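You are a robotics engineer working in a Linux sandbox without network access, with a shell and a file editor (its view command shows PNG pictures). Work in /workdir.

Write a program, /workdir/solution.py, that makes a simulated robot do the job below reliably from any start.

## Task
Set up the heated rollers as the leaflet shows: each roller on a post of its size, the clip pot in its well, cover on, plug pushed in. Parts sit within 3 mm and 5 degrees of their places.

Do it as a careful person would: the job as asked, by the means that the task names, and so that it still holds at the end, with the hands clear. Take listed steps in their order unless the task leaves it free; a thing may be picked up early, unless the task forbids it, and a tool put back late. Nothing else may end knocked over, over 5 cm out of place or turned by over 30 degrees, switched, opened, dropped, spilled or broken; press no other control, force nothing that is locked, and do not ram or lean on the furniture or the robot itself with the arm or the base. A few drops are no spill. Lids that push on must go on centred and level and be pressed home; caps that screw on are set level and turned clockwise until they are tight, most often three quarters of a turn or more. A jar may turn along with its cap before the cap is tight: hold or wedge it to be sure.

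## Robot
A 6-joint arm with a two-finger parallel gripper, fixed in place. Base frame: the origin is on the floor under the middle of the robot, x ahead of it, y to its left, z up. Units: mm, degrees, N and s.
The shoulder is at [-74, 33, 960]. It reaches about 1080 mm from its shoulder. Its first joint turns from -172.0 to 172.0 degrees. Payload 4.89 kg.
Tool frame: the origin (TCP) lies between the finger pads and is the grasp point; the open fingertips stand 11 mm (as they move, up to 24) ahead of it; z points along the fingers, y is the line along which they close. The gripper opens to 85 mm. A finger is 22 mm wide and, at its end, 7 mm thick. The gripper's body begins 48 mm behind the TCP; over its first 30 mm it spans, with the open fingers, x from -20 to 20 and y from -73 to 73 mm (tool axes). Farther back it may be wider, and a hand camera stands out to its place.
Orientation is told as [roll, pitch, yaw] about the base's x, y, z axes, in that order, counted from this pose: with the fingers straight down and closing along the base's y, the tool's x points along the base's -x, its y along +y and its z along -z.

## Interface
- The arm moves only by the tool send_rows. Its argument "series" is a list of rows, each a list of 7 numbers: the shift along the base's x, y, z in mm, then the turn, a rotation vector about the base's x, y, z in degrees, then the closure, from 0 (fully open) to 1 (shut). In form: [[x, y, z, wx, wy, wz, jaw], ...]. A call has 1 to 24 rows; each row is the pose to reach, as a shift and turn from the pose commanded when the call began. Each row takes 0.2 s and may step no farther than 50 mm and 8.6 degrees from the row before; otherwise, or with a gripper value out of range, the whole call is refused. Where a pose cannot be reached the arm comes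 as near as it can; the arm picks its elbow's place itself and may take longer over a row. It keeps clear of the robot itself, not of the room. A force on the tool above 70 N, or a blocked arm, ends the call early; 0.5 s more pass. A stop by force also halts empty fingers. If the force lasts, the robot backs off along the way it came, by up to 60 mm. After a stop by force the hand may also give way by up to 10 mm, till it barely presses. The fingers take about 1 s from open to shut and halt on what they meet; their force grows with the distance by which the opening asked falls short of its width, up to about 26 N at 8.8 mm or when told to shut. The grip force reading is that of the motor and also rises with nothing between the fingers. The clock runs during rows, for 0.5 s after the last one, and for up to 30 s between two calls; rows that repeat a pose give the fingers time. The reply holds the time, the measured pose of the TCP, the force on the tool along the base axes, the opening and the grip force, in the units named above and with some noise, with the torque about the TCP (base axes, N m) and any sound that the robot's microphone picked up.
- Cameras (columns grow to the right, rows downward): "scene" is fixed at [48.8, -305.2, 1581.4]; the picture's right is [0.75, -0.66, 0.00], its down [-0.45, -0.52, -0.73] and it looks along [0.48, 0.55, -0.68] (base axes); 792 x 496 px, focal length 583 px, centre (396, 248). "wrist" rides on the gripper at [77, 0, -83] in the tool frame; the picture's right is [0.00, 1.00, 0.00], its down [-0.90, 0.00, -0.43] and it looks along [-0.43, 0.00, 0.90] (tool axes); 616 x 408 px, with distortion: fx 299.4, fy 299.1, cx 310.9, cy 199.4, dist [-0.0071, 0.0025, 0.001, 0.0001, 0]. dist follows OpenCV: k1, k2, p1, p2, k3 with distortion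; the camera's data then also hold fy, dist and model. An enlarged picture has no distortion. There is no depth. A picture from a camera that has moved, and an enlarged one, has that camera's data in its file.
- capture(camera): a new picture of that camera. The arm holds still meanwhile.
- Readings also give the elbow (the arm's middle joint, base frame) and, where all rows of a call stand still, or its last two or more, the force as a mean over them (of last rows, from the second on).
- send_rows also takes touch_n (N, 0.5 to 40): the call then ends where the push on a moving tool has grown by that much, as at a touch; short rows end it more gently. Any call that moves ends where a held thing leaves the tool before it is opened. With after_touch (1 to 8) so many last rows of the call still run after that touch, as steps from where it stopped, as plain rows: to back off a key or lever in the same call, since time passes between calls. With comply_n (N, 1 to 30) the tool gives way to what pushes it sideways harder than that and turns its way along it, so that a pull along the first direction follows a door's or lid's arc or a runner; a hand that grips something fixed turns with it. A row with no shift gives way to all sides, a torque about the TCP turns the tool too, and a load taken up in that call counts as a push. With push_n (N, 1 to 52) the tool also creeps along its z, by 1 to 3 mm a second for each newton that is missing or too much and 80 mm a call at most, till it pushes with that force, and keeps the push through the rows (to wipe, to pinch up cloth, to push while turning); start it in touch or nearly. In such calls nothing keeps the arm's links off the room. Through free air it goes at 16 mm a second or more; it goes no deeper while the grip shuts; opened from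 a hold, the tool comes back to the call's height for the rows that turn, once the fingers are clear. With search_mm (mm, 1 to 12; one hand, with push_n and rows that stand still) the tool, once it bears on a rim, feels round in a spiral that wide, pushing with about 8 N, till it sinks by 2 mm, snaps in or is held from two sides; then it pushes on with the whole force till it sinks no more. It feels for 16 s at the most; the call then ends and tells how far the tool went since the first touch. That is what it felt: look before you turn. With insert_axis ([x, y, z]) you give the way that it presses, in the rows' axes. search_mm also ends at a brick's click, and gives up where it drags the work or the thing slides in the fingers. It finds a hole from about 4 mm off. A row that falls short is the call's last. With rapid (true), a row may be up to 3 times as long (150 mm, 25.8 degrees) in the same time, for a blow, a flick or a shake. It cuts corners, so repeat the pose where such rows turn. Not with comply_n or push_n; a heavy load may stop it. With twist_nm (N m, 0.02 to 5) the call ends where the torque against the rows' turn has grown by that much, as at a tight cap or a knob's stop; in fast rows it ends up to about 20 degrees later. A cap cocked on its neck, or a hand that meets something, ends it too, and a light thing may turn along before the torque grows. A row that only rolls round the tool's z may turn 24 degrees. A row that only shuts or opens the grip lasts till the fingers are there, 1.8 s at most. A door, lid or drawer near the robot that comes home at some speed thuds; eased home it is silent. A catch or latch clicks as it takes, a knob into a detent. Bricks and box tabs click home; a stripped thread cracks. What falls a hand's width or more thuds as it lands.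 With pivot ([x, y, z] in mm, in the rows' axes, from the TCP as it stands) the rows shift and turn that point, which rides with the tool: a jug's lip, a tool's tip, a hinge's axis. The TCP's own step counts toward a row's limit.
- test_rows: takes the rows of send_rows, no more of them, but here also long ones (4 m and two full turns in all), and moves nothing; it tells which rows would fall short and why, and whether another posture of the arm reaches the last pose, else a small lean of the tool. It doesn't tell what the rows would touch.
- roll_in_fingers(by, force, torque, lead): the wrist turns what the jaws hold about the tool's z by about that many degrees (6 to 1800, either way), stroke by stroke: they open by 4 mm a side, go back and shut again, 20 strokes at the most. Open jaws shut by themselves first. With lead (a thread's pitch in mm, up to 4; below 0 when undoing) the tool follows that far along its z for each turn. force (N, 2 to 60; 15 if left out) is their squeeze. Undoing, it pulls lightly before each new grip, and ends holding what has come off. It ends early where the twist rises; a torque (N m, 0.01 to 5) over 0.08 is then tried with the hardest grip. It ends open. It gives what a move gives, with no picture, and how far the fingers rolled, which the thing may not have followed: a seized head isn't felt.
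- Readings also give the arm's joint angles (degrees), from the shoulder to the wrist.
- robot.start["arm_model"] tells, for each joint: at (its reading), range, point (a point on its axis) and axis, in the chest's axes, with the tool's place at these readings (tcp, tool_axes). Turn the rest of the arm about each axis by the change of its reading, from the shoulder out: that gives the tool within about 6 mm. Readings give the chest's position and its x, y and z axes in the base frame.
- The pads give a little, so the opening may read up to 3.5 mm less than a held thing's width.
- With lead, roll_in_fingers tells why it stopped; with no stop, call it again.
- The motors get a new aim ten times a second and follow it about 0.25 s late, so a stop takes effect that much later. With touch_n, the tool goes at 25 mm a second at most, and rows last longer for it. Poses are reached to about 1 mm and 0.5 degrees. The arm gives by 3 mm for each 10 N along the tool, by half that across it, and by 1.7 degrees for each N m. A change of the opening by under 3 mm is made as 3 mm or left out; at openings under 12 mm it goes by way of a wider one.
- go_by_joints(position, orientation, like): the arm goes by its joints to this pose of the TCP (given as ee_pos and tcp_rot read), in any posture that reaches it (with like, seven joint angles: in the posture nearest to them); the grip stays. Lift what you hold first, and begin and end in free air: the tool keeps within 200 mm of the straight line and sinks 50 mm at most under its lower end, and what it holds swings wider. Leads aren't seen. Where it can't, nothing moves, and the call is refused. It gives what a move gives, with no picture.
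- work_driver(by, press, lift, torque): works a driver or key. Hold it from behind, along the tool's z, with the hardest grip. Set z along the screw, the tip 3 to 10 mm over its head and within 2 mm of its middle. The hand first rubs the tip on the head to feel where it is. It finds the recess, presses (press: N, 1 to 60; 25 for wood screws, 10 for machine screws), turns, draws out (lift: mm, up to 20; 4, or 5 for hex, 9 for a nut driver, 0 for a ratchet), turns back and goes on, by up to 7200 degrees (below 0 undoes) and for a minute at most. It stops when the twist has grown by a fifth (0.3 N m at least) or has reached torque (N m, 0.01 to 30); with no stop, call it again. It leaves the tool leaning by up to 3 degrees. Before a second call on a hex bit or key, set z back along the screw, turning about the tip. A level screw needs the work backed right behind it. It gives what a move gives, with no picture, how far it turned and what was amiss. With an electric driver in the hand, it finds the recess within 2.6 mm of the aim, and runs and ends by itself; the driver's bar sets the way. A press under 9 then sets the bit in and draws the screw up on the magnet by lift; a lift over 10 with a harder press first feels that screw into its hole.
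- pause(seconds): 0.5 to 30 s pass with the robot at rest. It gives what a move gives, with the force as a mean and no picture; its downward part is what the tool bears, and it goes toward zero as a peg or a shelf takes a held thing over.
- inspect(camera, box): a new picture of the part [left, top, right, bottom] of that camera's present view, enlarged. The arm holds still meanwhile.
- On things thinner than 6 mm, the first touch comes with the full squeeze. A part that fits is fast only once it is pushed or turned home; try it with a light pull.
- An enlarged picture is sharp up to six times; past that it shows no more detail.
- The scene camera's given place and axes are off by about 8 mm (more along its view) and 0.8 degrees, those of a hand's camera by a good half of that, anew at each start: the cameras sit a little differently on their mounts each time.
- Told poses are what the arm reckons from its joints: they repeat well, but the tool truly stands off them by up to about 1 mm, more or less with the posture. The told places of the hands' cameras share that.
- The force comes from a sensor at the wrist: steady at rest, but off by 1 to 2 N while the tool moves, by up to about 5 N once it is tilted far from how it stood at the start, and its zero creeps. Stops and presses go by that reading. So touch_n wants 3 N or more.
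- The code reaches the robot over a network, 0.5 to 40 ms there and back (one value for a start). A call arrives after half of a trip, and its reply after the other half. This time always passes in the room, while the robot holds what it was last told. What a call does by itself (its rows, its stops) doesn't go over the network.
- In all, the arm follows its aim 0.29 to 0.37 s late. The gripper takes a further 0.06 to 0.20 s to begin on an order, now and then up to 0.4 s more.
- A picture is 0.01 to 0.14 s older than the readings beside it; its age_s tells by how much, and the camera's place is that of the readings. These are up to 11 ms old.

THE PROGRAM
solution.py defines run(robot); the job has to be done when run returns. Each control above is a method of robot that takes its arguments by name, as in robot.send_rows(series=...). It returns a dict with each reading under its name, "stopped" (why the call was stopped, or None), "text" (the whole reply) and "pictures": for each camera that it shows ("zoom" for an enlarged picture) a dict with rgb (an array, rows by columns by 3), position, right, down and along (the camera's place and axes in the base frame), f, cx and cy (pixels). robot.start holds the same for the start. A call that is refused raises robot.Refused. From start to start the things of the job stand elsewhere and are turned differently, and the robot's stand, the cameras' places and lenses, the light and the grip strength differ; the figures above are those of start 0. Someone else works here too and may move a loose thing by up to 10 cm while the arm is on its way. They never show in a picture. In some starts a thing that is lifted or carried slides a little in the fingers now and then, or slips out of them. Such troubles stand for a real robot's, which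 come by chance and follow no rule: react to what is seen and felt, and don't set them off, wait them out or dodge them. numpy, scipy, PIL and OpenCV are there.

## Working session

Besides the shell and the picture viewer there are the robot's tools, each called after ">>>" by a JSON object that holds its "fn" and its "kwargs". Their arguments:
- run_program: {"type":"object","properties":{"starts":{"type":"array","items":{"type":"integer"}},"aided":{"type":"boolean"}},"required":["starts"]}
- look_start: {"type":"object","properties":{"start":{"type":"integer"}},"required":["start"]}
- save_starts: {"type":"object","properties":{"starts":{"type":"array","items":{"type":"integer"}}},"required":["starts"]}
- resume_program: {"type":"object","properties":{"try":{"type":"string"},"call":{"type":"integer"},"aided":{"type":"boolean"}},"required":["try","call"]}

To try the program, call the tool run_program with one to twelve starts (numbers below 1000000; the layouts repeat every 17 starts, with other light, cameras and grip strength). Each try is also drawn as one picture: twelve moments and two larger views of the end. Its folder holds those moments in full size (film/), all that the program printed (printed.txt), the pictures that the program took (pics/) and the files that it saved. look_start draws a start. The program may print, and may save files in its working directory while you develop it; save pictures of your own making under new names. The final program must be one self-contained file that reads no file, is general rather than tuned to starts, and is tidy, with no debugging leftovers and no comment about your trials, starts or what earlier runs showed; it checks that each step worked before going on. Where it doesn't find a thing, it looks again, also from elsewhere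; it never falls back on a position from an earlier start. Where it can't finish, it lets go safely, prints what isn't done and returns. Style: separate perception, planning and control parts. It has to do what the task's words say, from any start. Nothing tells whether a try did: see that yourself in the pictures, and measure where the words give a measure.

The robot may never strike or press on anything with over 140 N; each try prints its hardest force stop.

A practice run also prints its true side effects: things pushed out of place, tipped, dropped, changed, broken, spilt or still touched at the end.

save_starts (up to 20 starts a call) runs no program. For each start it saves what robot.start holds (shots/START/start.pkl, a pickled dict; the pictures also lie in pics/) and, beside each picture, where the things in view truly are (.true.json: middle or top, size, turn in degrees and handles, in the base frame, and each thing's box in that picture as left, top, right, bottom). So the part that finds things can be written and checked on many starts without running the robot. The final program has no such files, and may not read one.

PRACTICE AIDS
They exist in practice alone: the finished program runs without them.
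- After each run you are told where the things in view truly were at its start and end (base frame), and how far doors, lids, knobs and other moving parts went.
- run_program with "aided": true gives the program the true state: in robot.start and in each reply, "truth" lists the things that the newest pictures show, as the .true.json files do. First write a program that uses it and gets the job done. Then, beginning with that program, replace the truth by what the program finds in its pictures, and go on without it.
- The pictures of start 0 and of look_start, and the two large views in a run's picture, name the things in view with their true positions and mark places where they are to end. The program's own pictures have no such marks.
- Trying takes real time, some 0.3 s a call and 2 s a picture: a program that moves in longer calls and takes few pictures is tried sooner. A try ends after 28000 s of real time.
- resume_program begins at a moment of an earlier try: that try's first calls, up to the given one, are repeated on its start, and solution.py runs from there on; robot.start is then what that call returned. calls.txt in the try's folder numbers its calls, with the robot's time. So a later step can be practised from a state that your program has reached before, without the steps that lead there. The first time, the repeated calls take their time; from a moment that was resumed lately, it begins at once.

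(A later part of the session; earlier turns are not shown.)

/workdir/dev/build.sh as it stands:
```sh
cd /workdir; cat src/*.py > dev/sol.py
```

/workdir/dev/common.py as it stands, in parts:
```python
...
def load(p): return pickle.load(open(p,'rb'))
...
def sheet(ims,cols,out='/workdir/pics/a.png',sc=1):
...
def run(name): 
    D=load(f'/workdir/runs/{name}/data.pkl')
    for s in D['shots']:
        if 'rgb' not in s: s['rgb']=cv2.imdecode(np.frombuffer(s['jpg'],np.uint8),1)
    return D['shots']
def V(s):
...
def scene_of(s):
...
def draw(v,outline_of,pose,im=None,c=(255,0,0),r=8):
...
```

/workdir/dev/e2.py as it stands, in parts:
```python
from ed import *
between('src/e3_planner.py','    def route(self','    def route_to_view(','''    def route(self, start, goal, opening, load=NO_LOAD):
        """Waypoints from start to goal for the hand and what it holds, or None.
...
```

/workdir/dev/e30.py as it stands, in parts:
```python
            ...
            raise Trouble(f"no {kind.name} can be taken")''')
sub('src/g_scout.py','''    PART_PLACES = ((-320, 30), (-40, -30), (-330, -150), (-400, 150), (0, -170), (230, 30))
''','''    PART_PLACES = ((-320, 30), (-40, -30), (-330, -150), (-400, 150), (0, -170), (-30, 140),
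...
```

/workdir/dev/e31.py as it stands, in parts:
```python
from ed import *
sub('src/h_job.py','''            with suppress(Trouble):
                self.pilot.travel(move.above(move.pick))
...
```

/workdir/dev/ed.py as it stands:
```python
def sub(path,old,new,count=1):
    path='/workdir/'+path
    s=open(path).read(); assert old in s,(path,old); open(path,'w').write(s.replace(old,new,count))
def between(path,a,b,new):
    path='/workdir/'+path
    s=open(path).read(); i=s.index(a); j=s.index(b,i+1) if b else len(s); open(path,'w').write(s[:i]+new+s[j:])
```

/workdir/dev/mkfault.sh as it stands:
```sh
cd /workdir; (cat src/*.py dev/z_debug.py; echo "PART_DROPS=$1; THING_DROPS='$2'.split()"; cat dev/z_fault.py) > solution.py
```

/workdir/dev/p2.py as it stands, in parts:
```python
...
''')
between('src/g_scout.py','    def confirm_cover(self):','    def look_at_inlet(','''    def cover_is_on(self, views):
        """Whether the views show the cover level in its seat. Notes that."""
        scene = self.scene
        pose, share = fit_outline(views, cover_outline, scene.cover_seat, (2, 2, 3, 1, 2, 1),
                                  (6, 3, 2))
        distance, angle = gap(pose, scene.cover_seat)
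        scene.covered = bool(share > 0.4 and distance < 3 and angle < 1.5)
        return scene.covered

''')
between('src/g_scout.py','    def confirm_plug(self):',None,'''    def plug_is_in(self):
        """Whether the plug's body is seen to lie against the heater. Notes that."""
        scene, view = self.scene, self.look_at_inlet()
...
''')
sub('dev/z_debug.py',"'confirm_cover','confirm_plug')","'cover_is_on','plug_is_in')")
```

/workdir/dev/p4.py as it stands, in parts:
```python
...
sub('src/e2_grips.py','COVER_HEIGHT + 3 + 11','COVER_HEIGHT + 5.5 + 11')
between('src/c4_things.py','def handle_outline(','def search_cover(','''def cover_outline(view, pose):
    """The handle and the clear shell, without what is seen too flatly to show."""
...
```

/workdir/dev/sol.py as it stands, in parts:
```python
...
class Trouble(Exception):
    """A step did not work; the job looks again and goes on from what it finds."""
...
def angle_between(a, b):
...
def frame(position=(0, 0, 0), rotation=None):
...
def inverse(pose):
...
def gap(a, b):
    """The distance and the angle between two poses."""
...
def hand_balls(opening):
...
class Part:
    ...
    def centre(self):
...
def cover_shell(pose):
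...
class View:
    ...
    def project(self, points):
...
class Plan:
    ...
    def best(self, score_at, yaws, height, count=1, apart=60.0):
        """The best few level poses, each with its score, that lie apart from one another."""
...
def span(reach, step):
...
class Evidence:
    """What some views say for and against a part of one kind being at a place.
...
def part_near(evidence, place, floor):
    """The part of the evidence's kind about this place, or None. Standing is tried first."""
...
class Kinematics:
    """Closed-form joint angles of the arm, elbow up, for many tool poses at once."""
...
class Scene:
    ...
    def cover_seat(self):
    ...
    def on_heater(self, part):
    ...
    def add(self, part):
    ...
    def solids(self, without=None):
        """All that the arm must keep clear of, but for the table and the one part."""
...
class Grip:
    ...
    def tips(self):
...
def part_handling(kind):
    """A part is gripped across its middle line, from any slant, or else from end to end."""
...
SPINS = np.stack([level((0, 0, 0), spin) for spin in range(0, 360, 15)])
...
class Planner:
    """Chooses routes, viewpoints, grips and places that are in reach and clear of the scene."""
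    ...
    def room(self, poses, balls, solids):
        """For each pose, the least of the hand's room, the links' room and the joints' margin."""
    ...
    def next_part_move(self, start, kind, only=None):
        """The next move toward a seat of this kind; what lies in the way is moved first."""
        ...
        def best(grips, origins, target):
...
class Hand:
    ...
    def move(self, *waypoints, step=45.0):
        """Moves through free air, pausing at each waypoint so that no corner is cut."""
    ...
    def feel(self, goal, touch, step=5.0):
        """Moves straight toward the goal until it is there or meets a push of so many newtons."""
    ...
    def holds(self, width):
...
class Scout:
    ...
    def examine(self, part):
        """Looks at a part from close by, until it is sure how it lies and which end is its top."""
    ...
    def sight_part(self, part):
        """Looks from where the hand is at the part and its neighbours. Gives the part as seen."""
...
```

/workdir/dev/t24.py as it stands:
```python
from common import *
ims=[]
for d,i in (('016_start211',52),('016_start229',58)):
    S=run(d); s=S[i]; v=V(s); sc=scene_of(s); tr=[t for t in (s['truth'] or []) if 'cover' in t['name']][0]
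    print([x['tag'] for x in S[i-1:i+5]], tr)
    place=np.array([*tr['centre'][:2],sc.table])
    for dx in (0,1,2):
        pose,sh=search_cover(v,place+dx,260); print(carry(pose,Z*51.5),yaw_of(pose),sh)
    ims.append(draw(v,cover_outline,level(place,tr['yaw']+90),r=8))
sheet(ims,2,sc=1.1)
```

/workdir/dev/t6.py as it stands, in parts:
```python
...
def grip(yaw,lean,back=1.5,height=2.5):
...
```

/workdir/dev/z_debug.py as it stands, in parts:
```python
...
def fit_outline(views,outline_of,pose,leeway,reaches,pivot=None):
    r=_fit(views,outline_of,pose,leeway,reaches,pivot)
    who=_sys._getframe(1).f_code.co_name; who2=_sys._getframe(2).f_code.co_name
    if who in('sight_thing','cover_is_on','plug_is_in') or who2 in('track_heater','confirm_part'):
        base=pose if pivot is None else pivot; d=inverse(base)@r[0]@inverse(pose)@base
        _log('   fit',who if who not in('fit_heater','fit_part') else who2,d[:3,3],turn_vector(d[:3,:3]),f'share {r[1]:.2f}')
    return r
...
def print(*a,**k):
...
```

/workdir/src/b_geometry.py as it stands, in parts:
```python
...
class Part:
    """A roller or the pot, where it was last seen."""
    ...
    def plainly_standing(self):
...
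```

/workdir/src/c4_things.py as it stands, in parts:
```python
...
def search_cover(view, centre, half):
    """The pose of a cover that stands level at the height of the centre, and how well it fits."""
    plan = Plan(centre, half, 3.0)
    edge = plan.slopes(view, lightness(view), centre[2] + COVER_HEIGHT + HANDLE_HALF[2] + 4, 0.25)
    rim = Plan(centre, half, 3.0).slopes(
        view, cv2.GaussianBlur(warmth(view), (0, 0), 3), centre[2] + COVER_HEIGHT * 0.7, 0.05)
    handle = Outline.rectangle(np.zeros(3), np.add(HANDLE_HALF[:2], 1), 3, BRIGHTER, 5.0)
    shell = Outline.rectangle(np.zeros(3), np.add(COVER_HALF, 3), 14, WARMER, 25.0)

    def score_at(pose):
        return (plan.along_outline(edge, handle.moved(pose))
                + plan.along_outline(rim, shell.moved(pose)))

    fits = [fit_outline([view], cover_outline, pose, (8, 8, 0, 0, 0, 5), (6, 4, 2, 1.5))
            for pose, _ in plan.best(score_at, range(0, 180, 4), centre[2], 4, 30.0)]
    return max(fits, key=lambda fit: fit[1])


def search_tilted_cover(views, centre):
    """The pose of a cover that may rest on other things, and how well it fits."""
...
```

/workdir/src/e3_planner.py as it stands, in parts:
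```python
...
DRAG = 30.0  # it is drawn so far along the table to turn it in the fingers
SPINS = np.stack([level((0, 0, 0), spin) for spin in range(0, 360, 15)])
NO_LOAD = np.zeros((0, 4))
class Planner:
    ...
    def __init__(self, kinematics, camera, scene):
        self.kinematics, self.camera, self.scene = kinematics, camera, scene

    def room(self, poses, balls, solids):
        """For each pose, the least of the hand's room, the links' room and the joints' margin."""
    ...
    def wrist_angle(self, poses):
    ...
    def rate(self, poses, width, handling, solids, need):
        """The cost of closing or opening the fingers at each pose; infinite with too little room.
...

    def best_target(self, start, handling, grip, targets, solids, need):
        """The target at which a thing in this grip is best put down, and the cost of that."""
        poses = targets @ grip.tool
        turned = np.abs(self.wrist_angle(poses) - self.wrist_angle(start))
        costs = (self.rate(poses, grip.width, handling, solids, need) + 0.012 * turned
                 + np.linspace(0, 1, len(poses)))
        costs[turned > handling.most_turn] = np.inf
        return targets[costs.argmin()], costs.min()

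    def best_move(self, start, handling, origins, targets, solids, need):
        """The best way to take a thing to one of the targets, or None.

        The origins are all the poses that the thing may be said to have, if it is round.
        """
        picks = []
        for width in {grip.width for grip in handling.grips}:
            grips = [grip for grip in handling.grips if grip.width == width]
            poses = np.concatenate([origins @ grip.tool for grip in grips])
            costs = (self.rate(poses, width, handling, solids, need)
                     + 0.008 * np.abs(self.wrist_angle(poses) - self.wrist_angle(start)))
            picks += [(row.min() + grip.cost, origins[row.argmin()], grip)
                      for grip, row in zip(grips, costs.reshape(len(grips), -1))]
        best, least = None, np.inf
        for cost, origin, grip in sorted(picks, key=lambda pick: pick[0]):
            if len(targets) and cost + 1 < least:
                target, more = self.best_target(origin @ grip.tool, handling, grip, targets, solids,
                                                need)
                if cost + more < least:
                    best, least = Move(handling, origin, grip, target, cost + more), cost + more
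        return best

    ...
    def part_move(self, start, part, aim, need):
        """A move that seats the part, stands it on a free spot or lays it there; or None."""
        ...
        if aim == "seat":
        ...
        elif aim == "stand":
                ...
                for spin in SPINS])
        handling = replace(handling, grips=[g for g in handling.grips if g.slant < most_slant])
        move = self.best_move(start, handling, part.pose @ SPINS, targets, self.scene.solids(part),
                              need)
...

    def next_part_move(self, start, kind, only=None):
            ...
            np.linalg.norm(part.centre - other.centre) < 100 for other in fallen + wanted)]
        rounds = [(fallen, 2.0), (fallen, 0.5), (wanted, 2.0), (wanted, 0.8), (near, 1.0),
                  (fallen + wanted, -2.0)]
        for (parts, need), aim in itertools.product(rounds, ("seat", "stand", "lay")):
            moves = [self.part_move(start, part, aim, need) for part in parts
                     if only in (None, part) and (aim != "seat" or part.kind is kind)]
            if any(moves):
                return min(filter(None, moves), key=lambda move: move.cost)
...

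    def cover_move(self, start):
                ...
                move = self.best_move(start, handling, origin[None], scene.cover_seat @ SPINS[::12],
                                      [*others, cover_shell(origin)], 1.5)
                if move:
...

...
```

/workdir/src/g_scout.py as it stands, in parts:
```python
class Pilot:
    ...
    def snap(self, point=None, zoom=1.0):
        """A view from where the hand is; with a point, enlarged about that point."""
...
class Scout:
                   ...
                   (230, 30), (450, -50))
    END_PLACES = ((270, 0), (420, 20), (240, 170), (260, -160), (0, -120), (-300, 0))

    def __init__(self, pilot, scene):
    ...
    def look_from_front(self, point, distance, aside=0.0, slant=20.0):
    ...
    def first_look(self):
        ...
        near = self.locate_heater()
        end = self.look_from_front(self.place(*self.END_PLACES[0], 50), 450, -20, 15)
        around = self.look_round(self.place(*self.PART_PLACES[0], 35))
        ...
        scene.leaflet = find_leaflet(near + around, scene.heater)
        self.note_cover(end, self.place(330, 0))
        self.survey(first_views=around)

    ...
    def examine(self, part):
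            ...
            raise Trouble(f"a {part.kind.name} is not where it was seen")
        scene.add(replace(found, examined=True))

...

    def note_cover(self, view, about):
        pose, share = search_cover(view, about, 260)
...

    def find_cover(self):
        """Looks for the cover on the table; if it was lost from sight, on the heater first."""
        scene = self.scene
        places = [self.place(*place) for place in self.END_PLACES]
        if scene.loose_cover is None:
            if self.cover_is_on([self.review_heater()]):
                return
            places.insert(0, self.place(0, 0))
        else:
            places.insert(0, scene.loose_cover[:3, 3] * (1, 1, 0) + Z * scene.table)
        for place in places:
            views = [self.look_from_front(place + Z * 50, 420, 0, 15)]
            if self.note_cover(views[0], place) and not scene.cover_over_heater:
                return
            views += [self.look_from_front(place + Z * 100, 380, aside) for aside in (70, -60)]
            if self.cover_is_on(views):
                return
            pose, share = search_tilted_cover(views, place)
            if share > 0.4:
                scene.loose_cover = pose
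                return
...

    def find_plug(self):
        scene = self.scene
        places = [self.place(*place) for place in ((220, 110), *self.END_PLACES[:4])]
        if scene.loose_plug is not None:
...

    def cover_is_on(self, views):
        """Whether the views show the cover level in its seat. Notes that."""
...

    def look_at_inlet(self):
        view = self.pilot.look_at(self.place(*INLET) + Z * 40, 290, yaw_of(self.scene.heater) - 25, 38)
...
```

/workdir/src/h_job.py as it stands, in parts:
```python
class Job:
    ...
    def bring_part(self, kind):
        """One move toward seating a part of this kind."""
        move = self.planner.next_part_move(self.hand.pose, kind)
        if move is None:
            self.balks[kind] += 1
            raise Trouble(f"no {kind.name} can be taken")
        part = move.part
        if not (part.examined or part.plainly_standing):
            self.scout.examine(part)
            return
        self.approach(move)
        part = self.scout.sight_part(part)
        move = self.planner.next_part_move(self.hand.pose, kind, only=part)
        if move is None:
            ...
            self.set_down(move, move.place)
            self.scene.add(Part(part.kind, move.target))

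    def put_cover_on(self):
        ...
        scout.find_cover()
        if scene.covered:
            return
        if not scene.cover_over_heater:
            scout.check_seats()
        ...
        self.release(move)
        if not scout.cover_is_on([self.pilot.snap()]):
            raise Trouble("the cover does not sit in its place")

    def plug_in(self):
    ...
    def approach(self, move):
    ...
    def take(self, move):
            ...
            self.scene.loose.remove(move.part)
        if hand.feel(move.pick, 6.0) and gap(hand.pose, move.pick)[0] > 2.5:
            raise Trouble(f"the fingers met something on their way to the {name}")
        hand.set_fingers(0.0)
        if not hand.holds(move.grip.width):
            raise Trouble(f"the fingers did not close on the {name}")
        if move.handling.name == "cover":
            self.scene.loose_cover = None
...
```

View /workdir/pics/a.png

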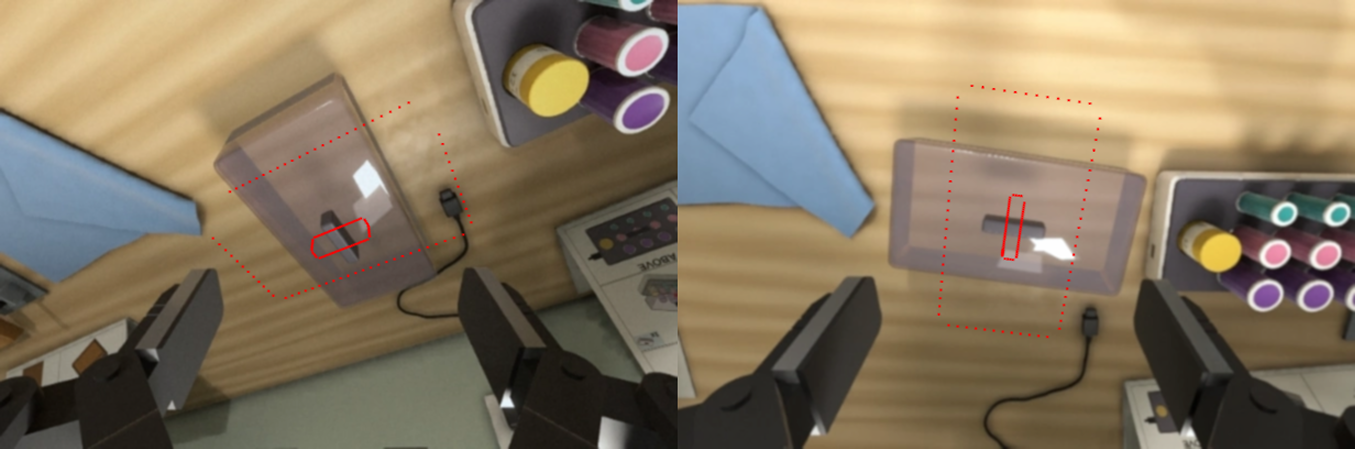

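```bash
cd /workdir/dev && cat > e32.py <<'E'
from ed import *
sub('src/c4_things.py',"centre[2], 4, 30.0)]","centre[2], 10, 14.0)]")
between('src/g_scout.py','    def note_cover(','    def find_plug(','''    def find_cover(self):
        """Looks for the cover; unless it plainly stands on the table, from three sides."""
        scene = self.scene
        places = [self.place(*place) for place in self.END_PLACES]
        if scene.loose_cover is not None:
            places.insert(0, scene.loose_cover[:3, 3] * (1, 1, 0) + Z * scene.table)
        for place in places:
            views = [self.look_from_front(place + Z * 50, 420, 0, 15)]
            scene.loose_cover, share = search_cover(views[0], place, 260)
            if share > 0.6 and not scene.cover_over_heater:
                return
            scene.loose_cover = None
            views += [self.look_from_front(place + Z * 100, 380, aside) for aside in (70, -60)]
            pose, share = search_tilted_cover(views, place)
            if share > 0.45:
                scene.loose_cover = pose
                return
        raise Trouble("the cover is not to be seen")

''')
sub('src/g_scout.py','''        self.note_cover(end, self.place(330, 0))
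''','''        cover, share = search_cover(end, self.place(330, 0), 260)
        scene.loose_cover = cover if share > 0.45 else None
''')
sub('src/g_scout.py','''    END_PLACES = ((270, 0), (420, 20), (240, 170), (260, -160), (0, -120), (-300, 0))
''','''    COVER_PLACES = ((300, 0), (30, 0), (430, 20), (240, 170), (260, -160), (0, -120), (-300, 0))
    PLUG_PLACES = ((220, 110), (270, 0), (420, 20), (240, 170), (260, -160))
''')
sub('src/g_scout.py',"for place in self.END_PLACES]","for place in self.COVER_PLACES]")
sub('src/g_scout.py',"self.place(*self.END_PLACES[0], 50), 450","self.place(270, 0, 50), 450")
sub('src/g_scout.py',"for place in ((220, 110), *self.END_PLACES[:4])]","for place in self.PLUG_PLACES]")
between('src/g_scout.py','    def cover_is_on(','    def look_at_inlet(','''    def confirm_cover(self):
        """Checks that the cover just released lies level in its seat, and notes that."""
        scene = self.scene
        pose, share = fit_outline([self.pilot.snap()], cover_outline, scene.cover_seat,
                                  (2, 2, 3, 1, 2, 1), (6, 3, 2))
        distance, angle = gap(pose, scene.cover_seat)
        if share < 0.45 or distance > 3 or angle > 1.5:
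            scene.loose_cover = scene.cover_seat
            raise Trouble("the cover does not sit in its place")
        scene.covered = True

''')
sub('src/h_job.py','''        if scene.covered:
            return
        if not scene.cover_over''','''        if not scene.cover_over''')
sub('src/h_job.py','''        if not scout.cover_is_on([self.pilot.snap()]):
            raise Trouble("the cover does not sit in its place")
''','''        scout.confirm_cover()
''')
sub('dev/z_debug.py',"'cover_is_on'","'confirm_cover'")
sub('src/e3_planner.py','''    def best_move(self, start, handling, origins, targets, solids, need):
        """The best way to take a thing to one of the targets, or None.

        The origins are all the poses that the thing may be said to have, if it is round.
        """''','''    def best_move(self, start, handling, origins, targets, solids, need, own=()):
        """The best way to take a thing to one of the targets, or None.

        The origins are all the poses that the thing may be said to have, if it is round.
        Its own solids count only where it is taken.
        """''')
sub('src/e3_planner.py',"costs = (self.rate(poses, width, handling, solids, need)\n","costs = (self.rate(poses, width, handling, [*solids, *own], need)\n")
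sub('src/e3_planner.py',"[*others, cover_shell(origin)], 1.5)","others, 1.5, [cover_shell(origin)])")
E
python3 e32.py; grep -n "cover_i" dig.py; grep -h "cover_is_on" ../runs/01[126]*/log.txt | cut -c10-; python3 t24.py | tail -9
```

```text
6:    for key in ('fit held','track_heater','confirm_part','sight_thing','cover_is_on'):
 fit cover_is_on [-0.5 -0.2  0.8] [-0.1  0.4  0.1] share 0.93
 fit cover_is_on [0.3 0.3 0.9] [-0.  -0.1  0.1] share 0.85
 fit cover_is_on [-1.1  0.2  0.8] [ 0.   0.2 -0. ] share 0.90
 fit cover_is_on [ 1.  -0.5  0.8] [-0.1 -0.4 -0.1] share 0.75
 fit cover_is_on [ 0.4 -1.5  3. ] [-1.2  0.2  0. ] share 0.25
 fit cover_is_on [-1.2 -0.5  1.9] [-1.9 -1.7  0. ] share 0.18
 fit cover_is_on [ 0.4 -1.2  2. ] [-1.1  0.5  0.1] share 0.22
 fit cover_is_on [-1.6 -0.4 -3.6] [-3.2 -1.4  0.1] share 0.20
 fit cover_is_on [ 0.5 -1.4  2.1] [-1.1  0.7  0.1] share 0.25
 fit cover_is_on [-1.2 -0.6 -2.5] [-3.4 -1.3  0.1] share 0.18
 fit cover_is_on [-0.4 -0.6  0.5] [-0.1  0.3  0. ] share 0.84
 fit cover_is_on [0.4 0.3 0.2] [ 0.1  0.2 -0.2] share 0.86
 fit cover_is_on [-0.4 -0.4  0.1] [-0.1  0.   0. ] share 0.88
 fit cover_is_on [-1.3  0.4 -0.2] [-0.1  0.1  0. ] share 0.69
 fit cover_is_on [ 0.5 -1.2 -1.5] [0.5 0.5 0.4] share 0.16
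 fit cover_is_on [-1.3  2.3 -1.5] [ 0.2 -1.9 -0.2] share 0.13
 fit cover_is_on [-0.5  0.3  0. ] [0.1 0.  0.1] share 0.90
 fit cover_is_on [ 2.2  0.2 -0.5] [-0.  -0.   0.1] share 0.97
 fit cover_is_on [-1.3 -0.3 -0.3] [0.  0.5 0.1] share 0.85
 fit cover_is_on [ 0.7  0.7 -0.1] [-0.  -0.1  0.1] share 0.92
 fit cover_is_on [-0.8  0.4 -0. ] [0. 0. 0.] share 0.88
 fit cover_is_on [ 0.2  0.7 -0. ] [ 0.2 -0.1 -0. ] share 0.88
 fit cover_is_on [-0.4  0.3 -0.5] [ 0.  -0.1  0.1] share 0.84
 fit cover_is_on [-0.2  0.2 -0.8] [-0.2 -0.1  0.1] share 0.83
 fit cover_is_on [0.2 0.5 0.1] [-0.   0.1  0.2] share 0.73
 fit cover_is_on [-0.   0.7  0.1] [-0.1 -0.  -0.1] share 0.86
 fit cover_is_on [ 2.9  0.  -0.3] [-0.1  0.1 -0.2] share 0.77
 fit cover_is_on [0.2 0.6 0.2] [ 0. -0.  0.] share 0.86
 fit cover_is_on [0.1 0.5 0.1] [ 0.1 -0.2 -0.1] share 0.88
 fit cover_is_on [-0.8 -0.  -1.2] [-0.1  0.1 -0.2] share 0.84
 fit cover_is_on [ 0.9  0.4 -0.2] [-0. -0.  0.] share 0.84
 fit cover_is_on [ 0.4  0.2 -0.3] [-0.1 -0.1 -0.2] share 0.90
 fit cover_is_on [-0.5  0.5  0. ] [-0.2 -0.1 -0.1] share 0.88
 fit cover_is_on [ 0.  -0.3  0.3] [-0.2 -0.  -0.1] share 0.90
 fit cover_is_on [1.9 0.1 0.4] [-0.   0.  -0.1] share 0.85
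 fit cover_is_on [ 0.2  0.5 -0.2] [-0.1 -0.1 -0.1] share 0.90
['confirm_part', 'find_cover', 'review_heater', 'sight_thing', 'line_up', 'put_cover_on'] {'name': 'roller cover', 'centre': [671.0, -838.0, 791.0], 'size': [290.0, 156.0, 103.0], 'yaw': 178.0, 'tilt': 0, 'foot_top_z': [740.0, 843.0], 'handles': [[671.0, -838.0, 832.0]]}
[ 631.16 -835.79  790.9 ] 177.5161313922923 0.2808219178082192
[ 629.61 -835.24  791.9 ] 177.73569948589437 0.2534246575342466
[ 668.95 -836.3   792.9 ] -1.857733185802285 0.6232876712328768
['confirm_part', 'find_cover', 'review_heater', 'sight_thing', 'line_up', 'put_cover_on'] {'name': 'roller cover', 'centre': [533.0, -127.0, 791.0], 'size': [290.0, 156.0, 103.0], 'yaw': -97.0, 'tilt': 0, 'foot_top_z': [740.0, 843.0], 'handles': [[533.0, -127.0, 832.0]]}
[ 532.68 -126.46  791.95] 82.82901391592766 0.539568345323741
[ 532.39 -126.52  792.95] 82.99084802313592 0.5539568345323741
[ 532.13 -126.51  793.95] 82.78132734243454 0.5179856115107914
```

```bash
cd /workdir && cat src/b_geometry.py | sed -n 95,227p; sed -n 1,30p src/c2_heater.py
```

```text
POINTING_DOWN = np.diag([-1.0, 1.0, -1.0])


def tool_rotation(yaw, pitch=0.0):
    """Fingers down; with a positive pitch the fingertips swing toward the camera's side."""
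    return turn(Z * yaw) @ turn(Y * pitch) @ POINTING_DOWN


def fingertip_reach(opening):
    """How far the fingertips stand ahead of the TCP."""
    return math.sqrt(57 ** 2 - (opening / 2 - 5.5) ** 2) - 32.4


def finger_balls(opening):
    """Points on the two fingers, as rows of x, y, z and radius in the tool's frame."""
    inner, tip = opening / 2, fingertip_reach(opening)
    across = np.linspace(-11, 11, 5)
    points = np.concatenate([
        lattice(across, (inner, inner + 7.5), (tip,)),
        lattice(across, (inner, inner + 14.5), tip - np.linspace(6.5, 38, 5)),
        lattice((-11, 11), (inner + 7,), tip - np.linspace(6.5, 38, 5))])
    points = np.concatenate([points, points * (1, -1, 1)])
    return np.column_stack([points, np.zeros(len(points))])


def body_balls(opening):
    """Balls that fill the linkages, the palm, the housing and the hand camera."""
    inner, tip = opening / 2, fingertip_reach(opening)
    balls = []

    def bar(start, end, xs, radius, count):
        for t, x, sign in itertools.product(np.linspace(0, 1, count), xs, (1, -1)):
            y, z = np.add(start, t * np.subtract(end, start))
            balls.append((x, sign * y, z, radius))

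    bar((inner + 8, tip - 45), (13, -80), (-13, 0, 13), 7, 4)
    bar((inner + 25, tip - 51), (58 + inner / 10, -68 - inner / 2), (-8, 8), 7.5, 5)
    bar((inner + 17, tip - 47), (inner + 17, tip - 47), (-8, 8), 7, 1)
    bar((8, -60), (32, -80), (-9, 9), 12, 3)
    balls += [(*p, 12) for p in ring(29, -100, 12)]
    balls += [(0, 0, z, 43) for z in (-130, -160)]
    balls += [(82, 0, -100, 25), (55, 0, -115, 14), (-43, 9, -103, 20), (-43, -9, -103, 20)]
    return np.array(balls, float)


def hand_balls(opening):
    return np.concatenate([finger_balls(opening), body_balls(opening)])


@dataclass(eq=False)
class Box:
    pose: np.ndarray
    half: tuple

    @property
    def extent(self):
        return float(np.linalg.norm(self.half))

    def distance(self, points):
        q = np.abs((points - self.pose[:3, 3]) @ self.pose[:3, :3]) - self.half
        return np.linalg.norm(np.maximum(q, 0), axis=-1) + np.minimum(q.max(-1), 0)

    def corners(self, margin=0.0):
        return carry(self.pose, lattice(*[(1, -1)] * 3) * np.add(self.half, margin))


@dataclass(eq=False)
class Cylinder:
    pose: np.ndarray
    radius: float
    length: float

    @property
    def extent(self):
        return math.hypot(self.radius, self.length / 2)

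    def distance(self, points):
        q = (points - self.pose[:3, 3]) @ self.pose[:3, :3]
        out = np.hypot(q[..., 0], q[..., 1]) - self.radius
        over = np.abs(q[..., 2]) - self.length / 2
        return (np.hypot(np.maximum(out, 0), np.maximum(over, 0))
                + np.minimum(np.maximum(out, over), 0))

    def corners(self, margin=0.0):
        return carry(self.pose, np.concatenate([
            ring(self.radius + margin, end * (self.length / 2 + margin)) for end in (1, -1)]))


@dataclass(eq=False)
class Part:
    """A roller or the pot, where it was last seen."""
    kind: Kind
    pose: np.ndarray
    score: float = 1.0  # the share of its outline that was found
    top_evidence: float = math.inf  # the area (mm²) that told its top from its bottom
    examined: bool = False  # from close by

    @property
    def centre(self):
        return self.pose[:3, 3]

    @property
    def axis(self):
        return self.pose[:3, 2]

    @property
    def top(self):
        return self.centre + self.axis * self.kind.length / 2

    @property
    def tilt(self):
        return angle_between(self.axis, Z)

    @property
    def plainly_standing(self):
        return self.tilt < 1 and self.score > 0.5 and self.top_evidence > 150

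    @property
    def solid(self):
        return Cylinder(self.pose, self.kind.radius, self.kind.length)


def axis_frame(centre, axis):
    return frame(centre, turn_onto(Z, unit(axis)))


def cover_shell(pose):
    return Box(pose @ frame(Z * COVER_HEIGHT / 2), (*COVER_HALF, COVER_HEIGHT / 2))


def cover_handle(pose):
    return Box(pose @ frame(Z * (COVER_HEIGHT + HANDLE_HALF[2])), HANDLE_HALF)


def post_tops():
    return [(np.array([x, y, POST_HEIGHT]), POST_TOP_RADII[kind])
            for kind, y in POST_ROWS.items() for x in POST_COLUMNS]


def deck_outline(spacing=8.0):
    return Outline.rectangle(Z * DECK_EDGE_HEIGHT, DECK_HALF, 12, BRIGHTER, spacing)


def heater_outline(view, pose):
    """The dark deck, down to the ledge on the sides that face the camera, and the post tops."""
    deck = deck_outline()
    facing = ((carry(inverse(pose), view.eye) - deck.points) * deck.outward).sum(1) > 0
    deck.points[facing, 2] = LEDGE_HEIGHT
    return Outline.join([deck] + [Outline.circle(centre, radius, -BRIGHTER, 12)
                                  for centre, radius in post_tops()])


def inlet_outline():
    end_face = frame(INLET, np.stack([Y, Z, X], 1))
    return Outline.rectangle(np.zeros(3), INLET_HALF, 1.5, BRIGHTER, 1.5).moved(end_face)


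def fit_heater(view, heater, taken, covered, leeway=(3, 3, 0, 0, 0, 1.5), reaches=(9, 4, 2, 1.5)):
    """Fits the heater with parts in the taken seats. Under the cover its deck is left out."""
    hidden = view.covered_by([Part(s.kind, heater @ frame(s.place)).solid for s in taken], 3.0)
    pieces = [Outline.circle(seat.place + Z * seat.kind.length / 2, seat.kind.radius - RING_WIDTH,
                             BRIGHTER, 12) for seat in taken if seat.kind is not POT]
```

```bash
cd /workdir/dev && cat > e33.py <<'E'
from ed import *
between('src/c4_things.py',"    fits = [fit_outline([view], cover_outline, pose, (8, 8","    return max(fits",'''    fits = [fit_outline([view], cover_outline, pose @ frame(X * along), (8, 8, 0, 0, 0, 5),
                        (6, 4, 2, 1.5))
            for pose, _ in plan.best(score_at, range(0, 180, 4), centre[2], 5, 20.0)
            for along in span(36, 12)]
''')
sub('src/g_scout.py','''        distance, angle = gap(pose, scene.cover_seat)
        if share < 0.45 or distance > 3 or angle > 1.5:''','''        distance, angle = gap(pose, scene.cover_seat)
        if share < 0.45 or distance > 4.5 or angle > 1.5 or pose[2, 3] > scene.cover_seat[2, 3] + 2.5:''')
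E
python3 e33.py; sed -i "s/'cover_is_on'/'confirm_cover'/" dig.py; python3 t24.py | grep -v confirm; python3 t22.py; python3 t23.py | awk '{print $1,$8,$9,$16,$17,$18}' | tr '\n' ';'
```

```text
[ 649.92 -836.39  790.9 ] -2.215196537868568 0.3219178082191781
[ 669.29 -822.19  791.9 ] -1.3930898831634355 0.3219178082191781
[ 668.86 -836.25  792.9 ] 178.09995562456407 0.636986301369863
[ 532.65 -126.48  791.95] 83.37908160848829 0.5797101449275363
[ 532.38 -126.64  792.95] 83.19771433022635 0.5755395683453237
[ 532.07 -126.73  793.95] 83.3803736378282 0.539568345323741
238 [ 1.14 -1.39 -0.78] tilt 21 20 yaw 105 -75.0 0.73 handle 0.91 2.6
239 [-1.8   0.91  2.01] tilt 4 3 yaw 90 91.0 0.62 handle 0.73 2.4
240 [ 0.65 -0.48 -1.75] tilt 9 9 yaw 90 90.0 0.66 handle 0.72 2.3
241 [-0.35  0.13  1.4 ] tilt 2 2 yaw 90 90.0 0.55 handle 0.53 2.4
248 [ 1.49 -0.05 -0.85] tilt 9 8 yaw 90 90.0 0.64 handle 0.77 2.2
251 [-0.79  0.51 -0.95] tilt 25 24 yaw 77 77.0 0.75 handle 0.98 2.4
253 [-243.04  250.17  -13.12] tilt 11 180 yaw 90 54.0 0.20 handle 0.35 2.6
254 [1.05 1.03 0.19] tilt 3 3 yaw 90 90.0 0.72 handle 0.73 2.5
012_start171 0.6 0.88   ;012_start173 1.0 0.83   ;012_start175 0.6 0.86   ;012_start176 1.8 0.68 err 1.6 0.94;012_start177 2.1 0.84   ;012_start179 1.1 0.87   ;012_start180 1.0 0.74   ;012_start181 0.6 0.88   ;012_start182 1.0 0.87   ;012_start183 1.5 0.87   ;012_start185 0.2 0.83   ;012_start186 1.6 0.89   ;016_start204 0.8 0.89   ;016_start211 21.1 0.32   ;016_start213 1.3 0.76   ;016_start214 1.2 0.70   ;016_start215 1.6 0.72   ;016_start216 1.2 0.80   ;016_start217 2.2 0.77   ;016_start218     ;016_start219 1.6 0.78   ;016_start220 1.0 0.85   ;016_start228 1.4 0.79   ;016_start229 1.1 0.58   ;017_start238 1.5 0.83 err 94.5 0.30;017_start239 1.3 0.85 err 82.1 0.35;017_start240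 0.9 0.73 err 56.3 0.39;017_start241 1.1 0.71 err 62.6 0.27;017_start243     ;017_start244 1.8 0.62 err 1.1 0.73;017_start245     ;017_start246 1.7 0.70 err 45.5 0.55;017_start248 1.3 0.63 err 56.3 0.46;017_start251 0.5 0.83 err 70.6 0.32;017_start253 1.6 0.83 err 28.6 0.27;017_start254 2.2 0.90 err 55.2 0.44;
```

```bash
cd /workdir/dev && cat > t25.py <<'E'
from common import *
ims=[]
for n in (243,245):
    S=run(f'017_start{n}')
    for i in (21,23,24):
        s=S[i]; v=V(s); sc=scene_of(S[25]); p=[q for q in sc.loose if sc.on_heater(q)][0]
        im=draw(v,partial(part_outline,p.kind),p.pose,r=5); c=v.project(p.centre[None])[0].astype(int)
        x,y=np.clip(c[0]-70,0,616-140),np.clip(c[1]-55,0,408-110)
        ims.append(cv2.resize(im[y:y+110,x:x+140],None,fx=3,fy=3,interpolation=cv2.INTER_CUBIC))
sheet(ims,3)
E
python3 t25.py
```

```text
(no output)
```

View /workdir/pics/a.png

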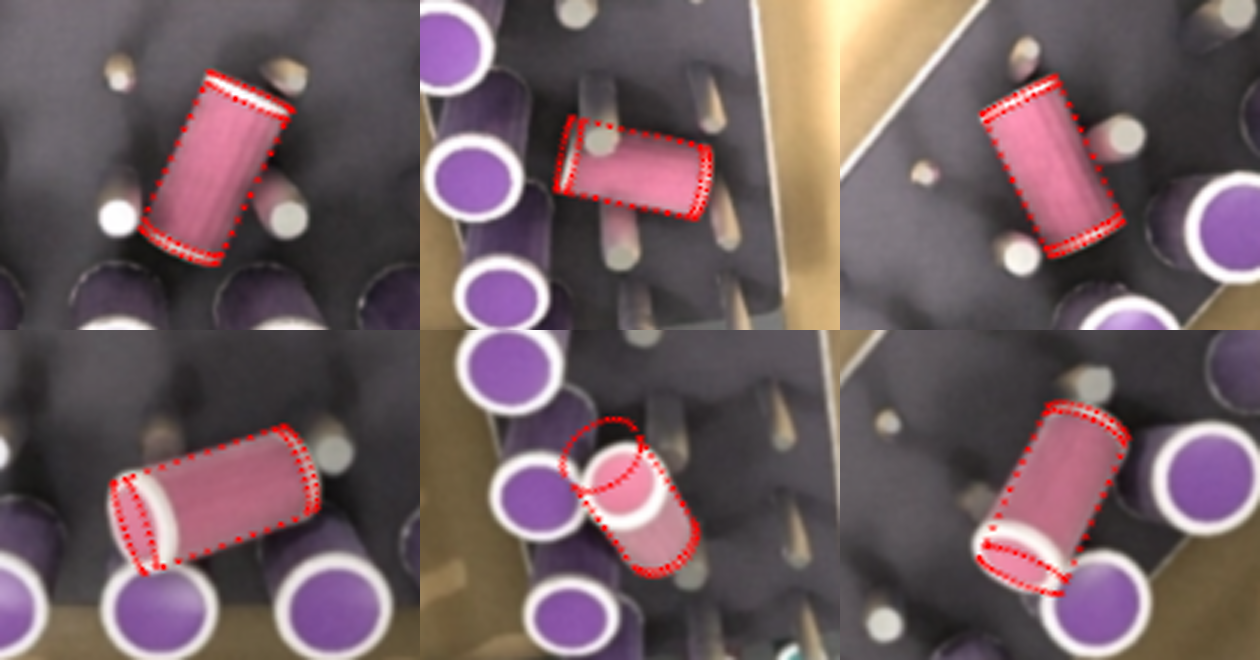

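```bash
cd /workdir/dev && cat t_plan.py | head -20; cat > t26.py <<'E'
from common import *
def planner(name,i):
    D=load(f'/workdir/runs/{name}/data.pkl'); S=run(name); s=S[i]; sc=scene_of(s)
    kin=Kinematics(D['start']); cam=inverse(S[1]['tool'])@V(S[1]).told
    return Planner(kin,cam,sc),sc,S
if __name__=='__main__':
  for n in (243,245):
    P,sc,S=planner(f'017_start{n}',25); p=[q for q in sc.loose if sc.on_heater(q)][0]
    if n==245:
        ev=Evidence(p.kind,[V(s) for s in S[21:25]],[q for q in sc.parts if q.kind is p.kind and q is not p])
        q=part_near(ev,p.centre,sc.table); print('refit',q.centre,q.tilt,q.score,[(t['centre'],t['tilt']) for t in S[23]['truth'] if 'medium' in t['name']])
        sc.loose[sc.loose.index(p)]=q; p=q
    h=part_handling(p.kind); solids=sc.solids(p); res=[]
    for g in h.grips:
        poses=p.pose@SPINS@g.tool; ok=poses[:,2,2]<-0.25
        if not ok.any(): continue
        r=P.room(poses[ok],hand_balls(g.width+10),solids); k=r.argmax()
        res.append((round(r[k],1),round(g.slant),g.tips.round(0),g.width,round(angle_between(poses[ok][k][:3,2],-Z)),P.rate(poses[ok][k:k+1],g.width,h,solids,-10)))
    for r in sorted(res,key=lambda r:-r[0])[:6]: print(r)
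    t=time.time(); m=P.next_part_move(S[25]['tool'],p.kind,only=p); print(m and (m.cost,m.grip.slant),time.time()-t)
E
python3 t26.py
```

```text
from common import *
import json,sys
KN={'large':LARGE,'mediu':MEDIUM,'small':SMALL,'clip ':POT}
C=pickle.load(open('cal.pkl','rb'))
def scene_of(p):
    D=load(p); m=Mount(); m.error=C[p][1]; H=C[p][0]; S={s['tag']:s for s in D['shots']}
    vs=[mk(S[k],m) for k in('h0','h1','h2','s0','s1','s2','c0')]
    sc=Scene(H,find_leaflet(vs[:6],H),find_mat(vs[3:6],H),search_cover(vs[6],carry(H,(330,0,0)),300)[0],H@level((220,155.4,8.5),-90))
    zone=carry(H,lattice(range(-600,150,8),range(-320,320,8),(16,38,62,90,120)))
    allv=vs[3:6]
    for k in KINDS:
        for q in find_parts(k,allv,k.count,sc.parts,zone,H[2,3]):
            if q.tilt>6:
                cl=[mk(s,m) for s in D['shots'] if s['tag']=='close']; q=resolve_part(k,allv+cl,q.pose)
            sc.add(q)
    return sc,D['start'],inverse(vs[0].tool)@vs[0].told
import os
if not os.path.exists('scenes.pkl'):
    out={}
    for p in DS:
(np.float64(1.2), 135, array([  2.,   0., -15.]), 32.0, 46, array([10.2]))
(np.float64(1.2), 135, array([ -2.,   0., -15.]), 32.0, 46, array([10.2]))
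(np.float64(-0.1), 120, array([  3.,   0., -15.]), 32.0, 31, array([9.72]))
(np.float64(-0.1), 120, array([ -3.,   0., -15.]), 32.0, 31, array([9.72]))
(np.float64(-0.9), 105, array([  3.,   0., -16.]), 32.0, 17, array([9.37]))
(np.float64(-0.9), 105, array([ -3.,   0., -16.]), 32.0, 17, array([9.37]))
(np.float64(16.277717350241392), 89.99999999999999) 7.836730718612671
refit [ 615.87 -470.88  852.79] 55.61765226126578 0.7871853546910755 [([467.0, -105.0, 771.0], 0), ([603.0, -322.0, 776.0], 21), ([616.0, -472.0, 851.0], 55), ([600.0, -262.0, 779.0], 0)]
(np.float64(4.9), 45, array([ 2.,  0., 15.]), 32.0, 21, array([4.17]))
(np.float64(4.5), 60, array([ 3.,  0., 16.]), 32.0, 21, array([3.74]))
(np.float64(4.5), 60, array([-3.,  0., 16.]), 32.0, 21, array([5.06]))
(np.float64(3.8), 30, array([ 2.,  0., 14.]), 32.0, 30, array([6.84]))
(np.float64(2.7), 75, array([ 3.,  0., 16.]), 32.0, 29, array([6.95]))
(np.float64(2.7), 75, array([-3.,  0., 16.]), 32.0, 29, array([7.41]))
(np.float64(11.06522976218367), 45.00000000000001) 1.2353780269622803
```

```bash
cd /workdir/dev && cat > e34.py <<'E'
from ed import *
sub('src/c4_things.py','''(8, 8, 0, 0, 0, 5),
                        (6, 4, 2, 1.5))''','''(12, 12, 0, 0, 0, 5),
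                        (14, 9, 6, 4, 2, 1.5))''')
sub('src/b_geometry.py','''    examined: bool = False  # from close by
''','''    examined: bool = False  # from close by
    shuffles: int = 0  # how often in a row it was put aside without being set up or laid down
''')
sub('src/b_geometry.py','''    def plainly_standing(self):
        return self.tilt < 1 and self.score > 0.5 and self.top_evidence > 150
''','''    def well_known(self):
        return self.examined or (self.tilt < 1 and self.score > 0.5 and self.top_evidence > 150)
''')
sub('src/e3_planner.py','''        self.kinematics, self.camera, self.scene = kinematics, camera, scene
''','''        self.kinematics, self.camera, self.scene = kinematics, camera, scene
        self.failed_picks = []
''')
sub('src/e3_planner.py','''    def best_target(self''','''    def failures_at(self, poses):
        """How many picks have failed at about each of these poses."""
        return sum((np.linalg.norm(poses[:, :3, 3] - failed[:3, 3], axis=1) < 6)
                   & (np.abs(poses[:, :3, 1:3] * failed[:3, 1:3]).sum((1, 2)) > 1.95)
                   for failed in self.failed_picks)

    def best_target(self''')
sub('src/e3_planner.py','''                   & (np.abs(poses[:, :3, 1:3] * failed[:3, 1:3]).sum((1, 2)) > 1.95)
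''','''                   & (np.abs(poses[:, :3, 1] @ failed[:3, 1]) > 0.98)
                   & (poses[:, :3, 2] @ failed[:3, 2] > 0.98)
''')
sub('src/e3_planner.py','''                     + 0.008 * np.abs(self.wrist_angle(poses) - self.wrist_angle(start)))''','''                     + 0.008 * np.abs(self.wrist_angle(poses) - self.wrist_angle(start))
                     + 4 * self.failures_at(poses))''')
sub('src/e3_planner.py','''        handling = replace(handling, grips=[g for g in handling.grips if g.slant < most_slant])
''','''        handling = replace(handling, grips=[g for g in handling.grips if g.slant < most_slant],
                           spare=handling.spare if need >= 1 else TIGHT_SPARE)
''')
sub('src/e3_planner.py','''SPINS = np''','''TIGHT_SPARE = 6.0  # where room is short, the fingers open only so much wider than a part
SPINS = np''')
sub('src/e3_planner.py','''        rounds = [(fallen, 2.0), (fallen, 0.5), (wanted, 2.0), (wanted, 0.8), (near, 1.0),
                  (fallen + wanted, -2.0)]''','''        rounds = [(fallen, 2.0), (fallen, 0.8), (fallen, -1.0), (wanted, 2.0), (wanted, 0.8),
                  (near, 1.0), (fallen + wanted, -2.5)]''')
sub('src/e3_planner.py','''                     if only in (None, part) and (aim != "seat" or part.kind is kind)]''','''                     if only in (None, part)
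                     and (part.kind is kind if aim == "seat" else part.shuffles < 3)]''')
between('src/h_job.py','''        move = self.planner.next_part_move(self.hand.pose, kind)
''','''        self.approach(move)
        part = self.scout.sight_part''','''        move = self.planner.next_part_move(self.hand.pose, kind)
        for part in self.scene.loose:
            concerned = part is move.part if move else part.kind is kind
            if not part.well_known and (concerned or self.scene.on_heater(part)):
                self.scout.examine(part)
                return
        if move is None:
            self.balks[kind] += 1
            raise Trouble(f"no {kind.name} can be taken")
''')
sub('src/h_job.py','''        part = self.scout.sight_part(part)
''','''        part = self.scout.sight_part(move.part)
''')
sub('src/h_job.py','''            self.scene.add(Part(part.kind, move.target))
''','''            put = Part(part.kind, move.target)
            self.scene.add(replace(put, shuffles=(part.shuffles + 1) * (abs(put.tilt - part.tilt) < 5)))
''')
sub('src/h_job.py','''        if hand.feel(move.pick, 6.0) and gap(hand.pose, move.pick)[0] > 2.5:
            raise''','''        if hand.feel(move.pick, 6.0) and gap(hand.pose, move.pick)[0] > 2.5:
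            self.planner.failed_picks.append(move.pick)
            raise''')
sub('src/h_job.py','''        if not hand.holds(move.grip.width):
            raise Trouble(f"the fingers did not close''','''        if not hand.holds(move.grip.width):
            self.planner.failed_picks.append(move.pick)
            raise Trouble(f"the fingers did not close''')
E
python3 e34.py; grep -n plainly ../src/*.py *.py | head; python3 t24.py | grep -v confirm; python3 t26.py | grep -v array;  python3 t23.py | awk '{print $1,$8,$9,$16,$17,$18}' | tr '\n' ';'; python3 t22.py
```

```text
../src/g_scout.py:224:        """Looks for the cover; unless it plainly stands on the table, from three sides."""
e32.py:4:        """Looks for the cover; unless it plainly stands on the table, from three sides."""
e34.py:9:sub('src/b_geometry.py','''    def plainly_standing(self):
p1.py:124:sub('src/h_job.py','''        if not part.examined and (part.tilt > 1 or part.kind is POT or part.top_evidence < 150):''','''        if not (part.examined or part.plainly_standing):''')
p1.py:127:    def plainly_standing(self):
sol.py:309:    def plainly_standing(self):
sol.py:2201:        """Looks for the cover; unless it plainly stands on the table, from three sides."""
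sol.py:2336:        if not (part.examined or part.plainly_standing):
[ 670.05 -837.1   790.9 ] -1.981931213959179 0.6506849315068494
[ 669.41 -836.66  791.9 ] -1.9002026276416781 0.6506849315068494
[ 668.92 -836.29  792.9 ] 178.10043254868086 0.6301369863013698
[ 532.66 -126.52  791.95] 83.01190619994665 0.5827338129496403
[ 532.35 -126.58  792.95] 83.35607837283061 0.5652173913043478
[ 532.09 -126.72  793.95] 83.33796751090546 0.5579710144927537
(np.float64(23.48655392195738), 135.0) 3.5346200466156006
refit [ 615.87 -470.88  852.79] 55.61765226126578 0.7871853546910755 [([467.0, -105.0, 771.0], 0), ([603.0, -322.0, 776.0], 21), ([616.0, -472.0, 851.0], 55), ([600.0, -262.0, 779.0], 0)]
(np.float64(11.06522976218367), 45.00000000000001) 1.273359775543213
012_start171 0.6 0.90   ;012_start173 1.0 0.85   ;012_start175 0.7 0.86   ;012_start176 1.9 0.69 err 1.7 0.91;012_start177 2.1 0.82   ;012_start179 1.1 0.88   ;012_start180 1.0 0.73   ;012_start181 0.5 0.88   ;012_start182 1.0 0.86   ;012_start183 1.5 0.87   ;012_start185 0.2 0.83   ;012_start186 1.6 0.89   ;016_start204 0.7 0.90   ;016_start211 1.3 0.65   ;016_start213 1.3 0.76   ;016_start214 1.2 0.73   ;016_start215 1.6 0.74   ;016_start216 1.2 0.81   ;016_start217 2.3 0.78   ;016_start218     ;016_start219 1.6 0.79   ;016_start220 1.0 0.85   ;016_start228 1.5 0.79   ;016_start229 1.1 0.58   ;017_start238 1.5 0.83 err 94.5 0.33;017_start239 1.3 0.85 err 82.1 0.35;017_start240 0.9 0.74 err 56.3 0.39;017_start241 1.1 0.72 err 58.0 0.29;017_start243     ;017_start244 1.8 0.62 err 1.1 0.76;017_start245     ;017_start246 1.7 0.70 err 45.4 0.55;017_start248 1.3 0.63 err 59.3 0.47;017_start251 0.4 0.83 err 70.6 0.32;017_start253 1.6 0.84 err 28.6 0.27;017_start254 2.2 0.91 err 55.2 0.43;238 [ 1.01 -1.11 -0.39] tilt 21 20 yaw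 105 -75.0 0.74 handle 0.90 3.9
239 [-1.82  0.8   2.06] tilt 4 3 yaw 90 91.0 0.62 handle 0.72 3.9
240 [ 0.67 -0.39 -1.5 ] tilt 9 9 yaw 90 90.0 0.68 handle 0.73 3.7
241 [-0.36  0.11  1.52] tilt 2 2 yaw 90 90.0 0.56 handle 0.53 3.8
248 [ 1.62 -0.06 -1.32] tilt 9 8 yaw 90 90.0 0.64 handle 0.75 3.9
251 [-0.74  0.54 -0.91] tilt 25 24 yaw 77 77.0 0.75 handle 0.98 3.8
253 [-157.17  283.44   69.7 ] tilt 7 180 yaw 90 54.0 0.13 handle 0.11 3.9
254 [1.05 1.05 0.15] tilt 3 3 yaw 90 90.0 0.71 handle 0.74 3.9
```

```bash
cd /workdir/dev && python3 - <<'E'
from ed import *
sub('src/g_scout.py',"replace(found, examined=True)","replace(found, examined=True, shuffles=part.shuffles)")
E
bash mkfault.sh 2 "cover plug"; cd ..; python3 -c "import solution"
```

```text
(no output)
```

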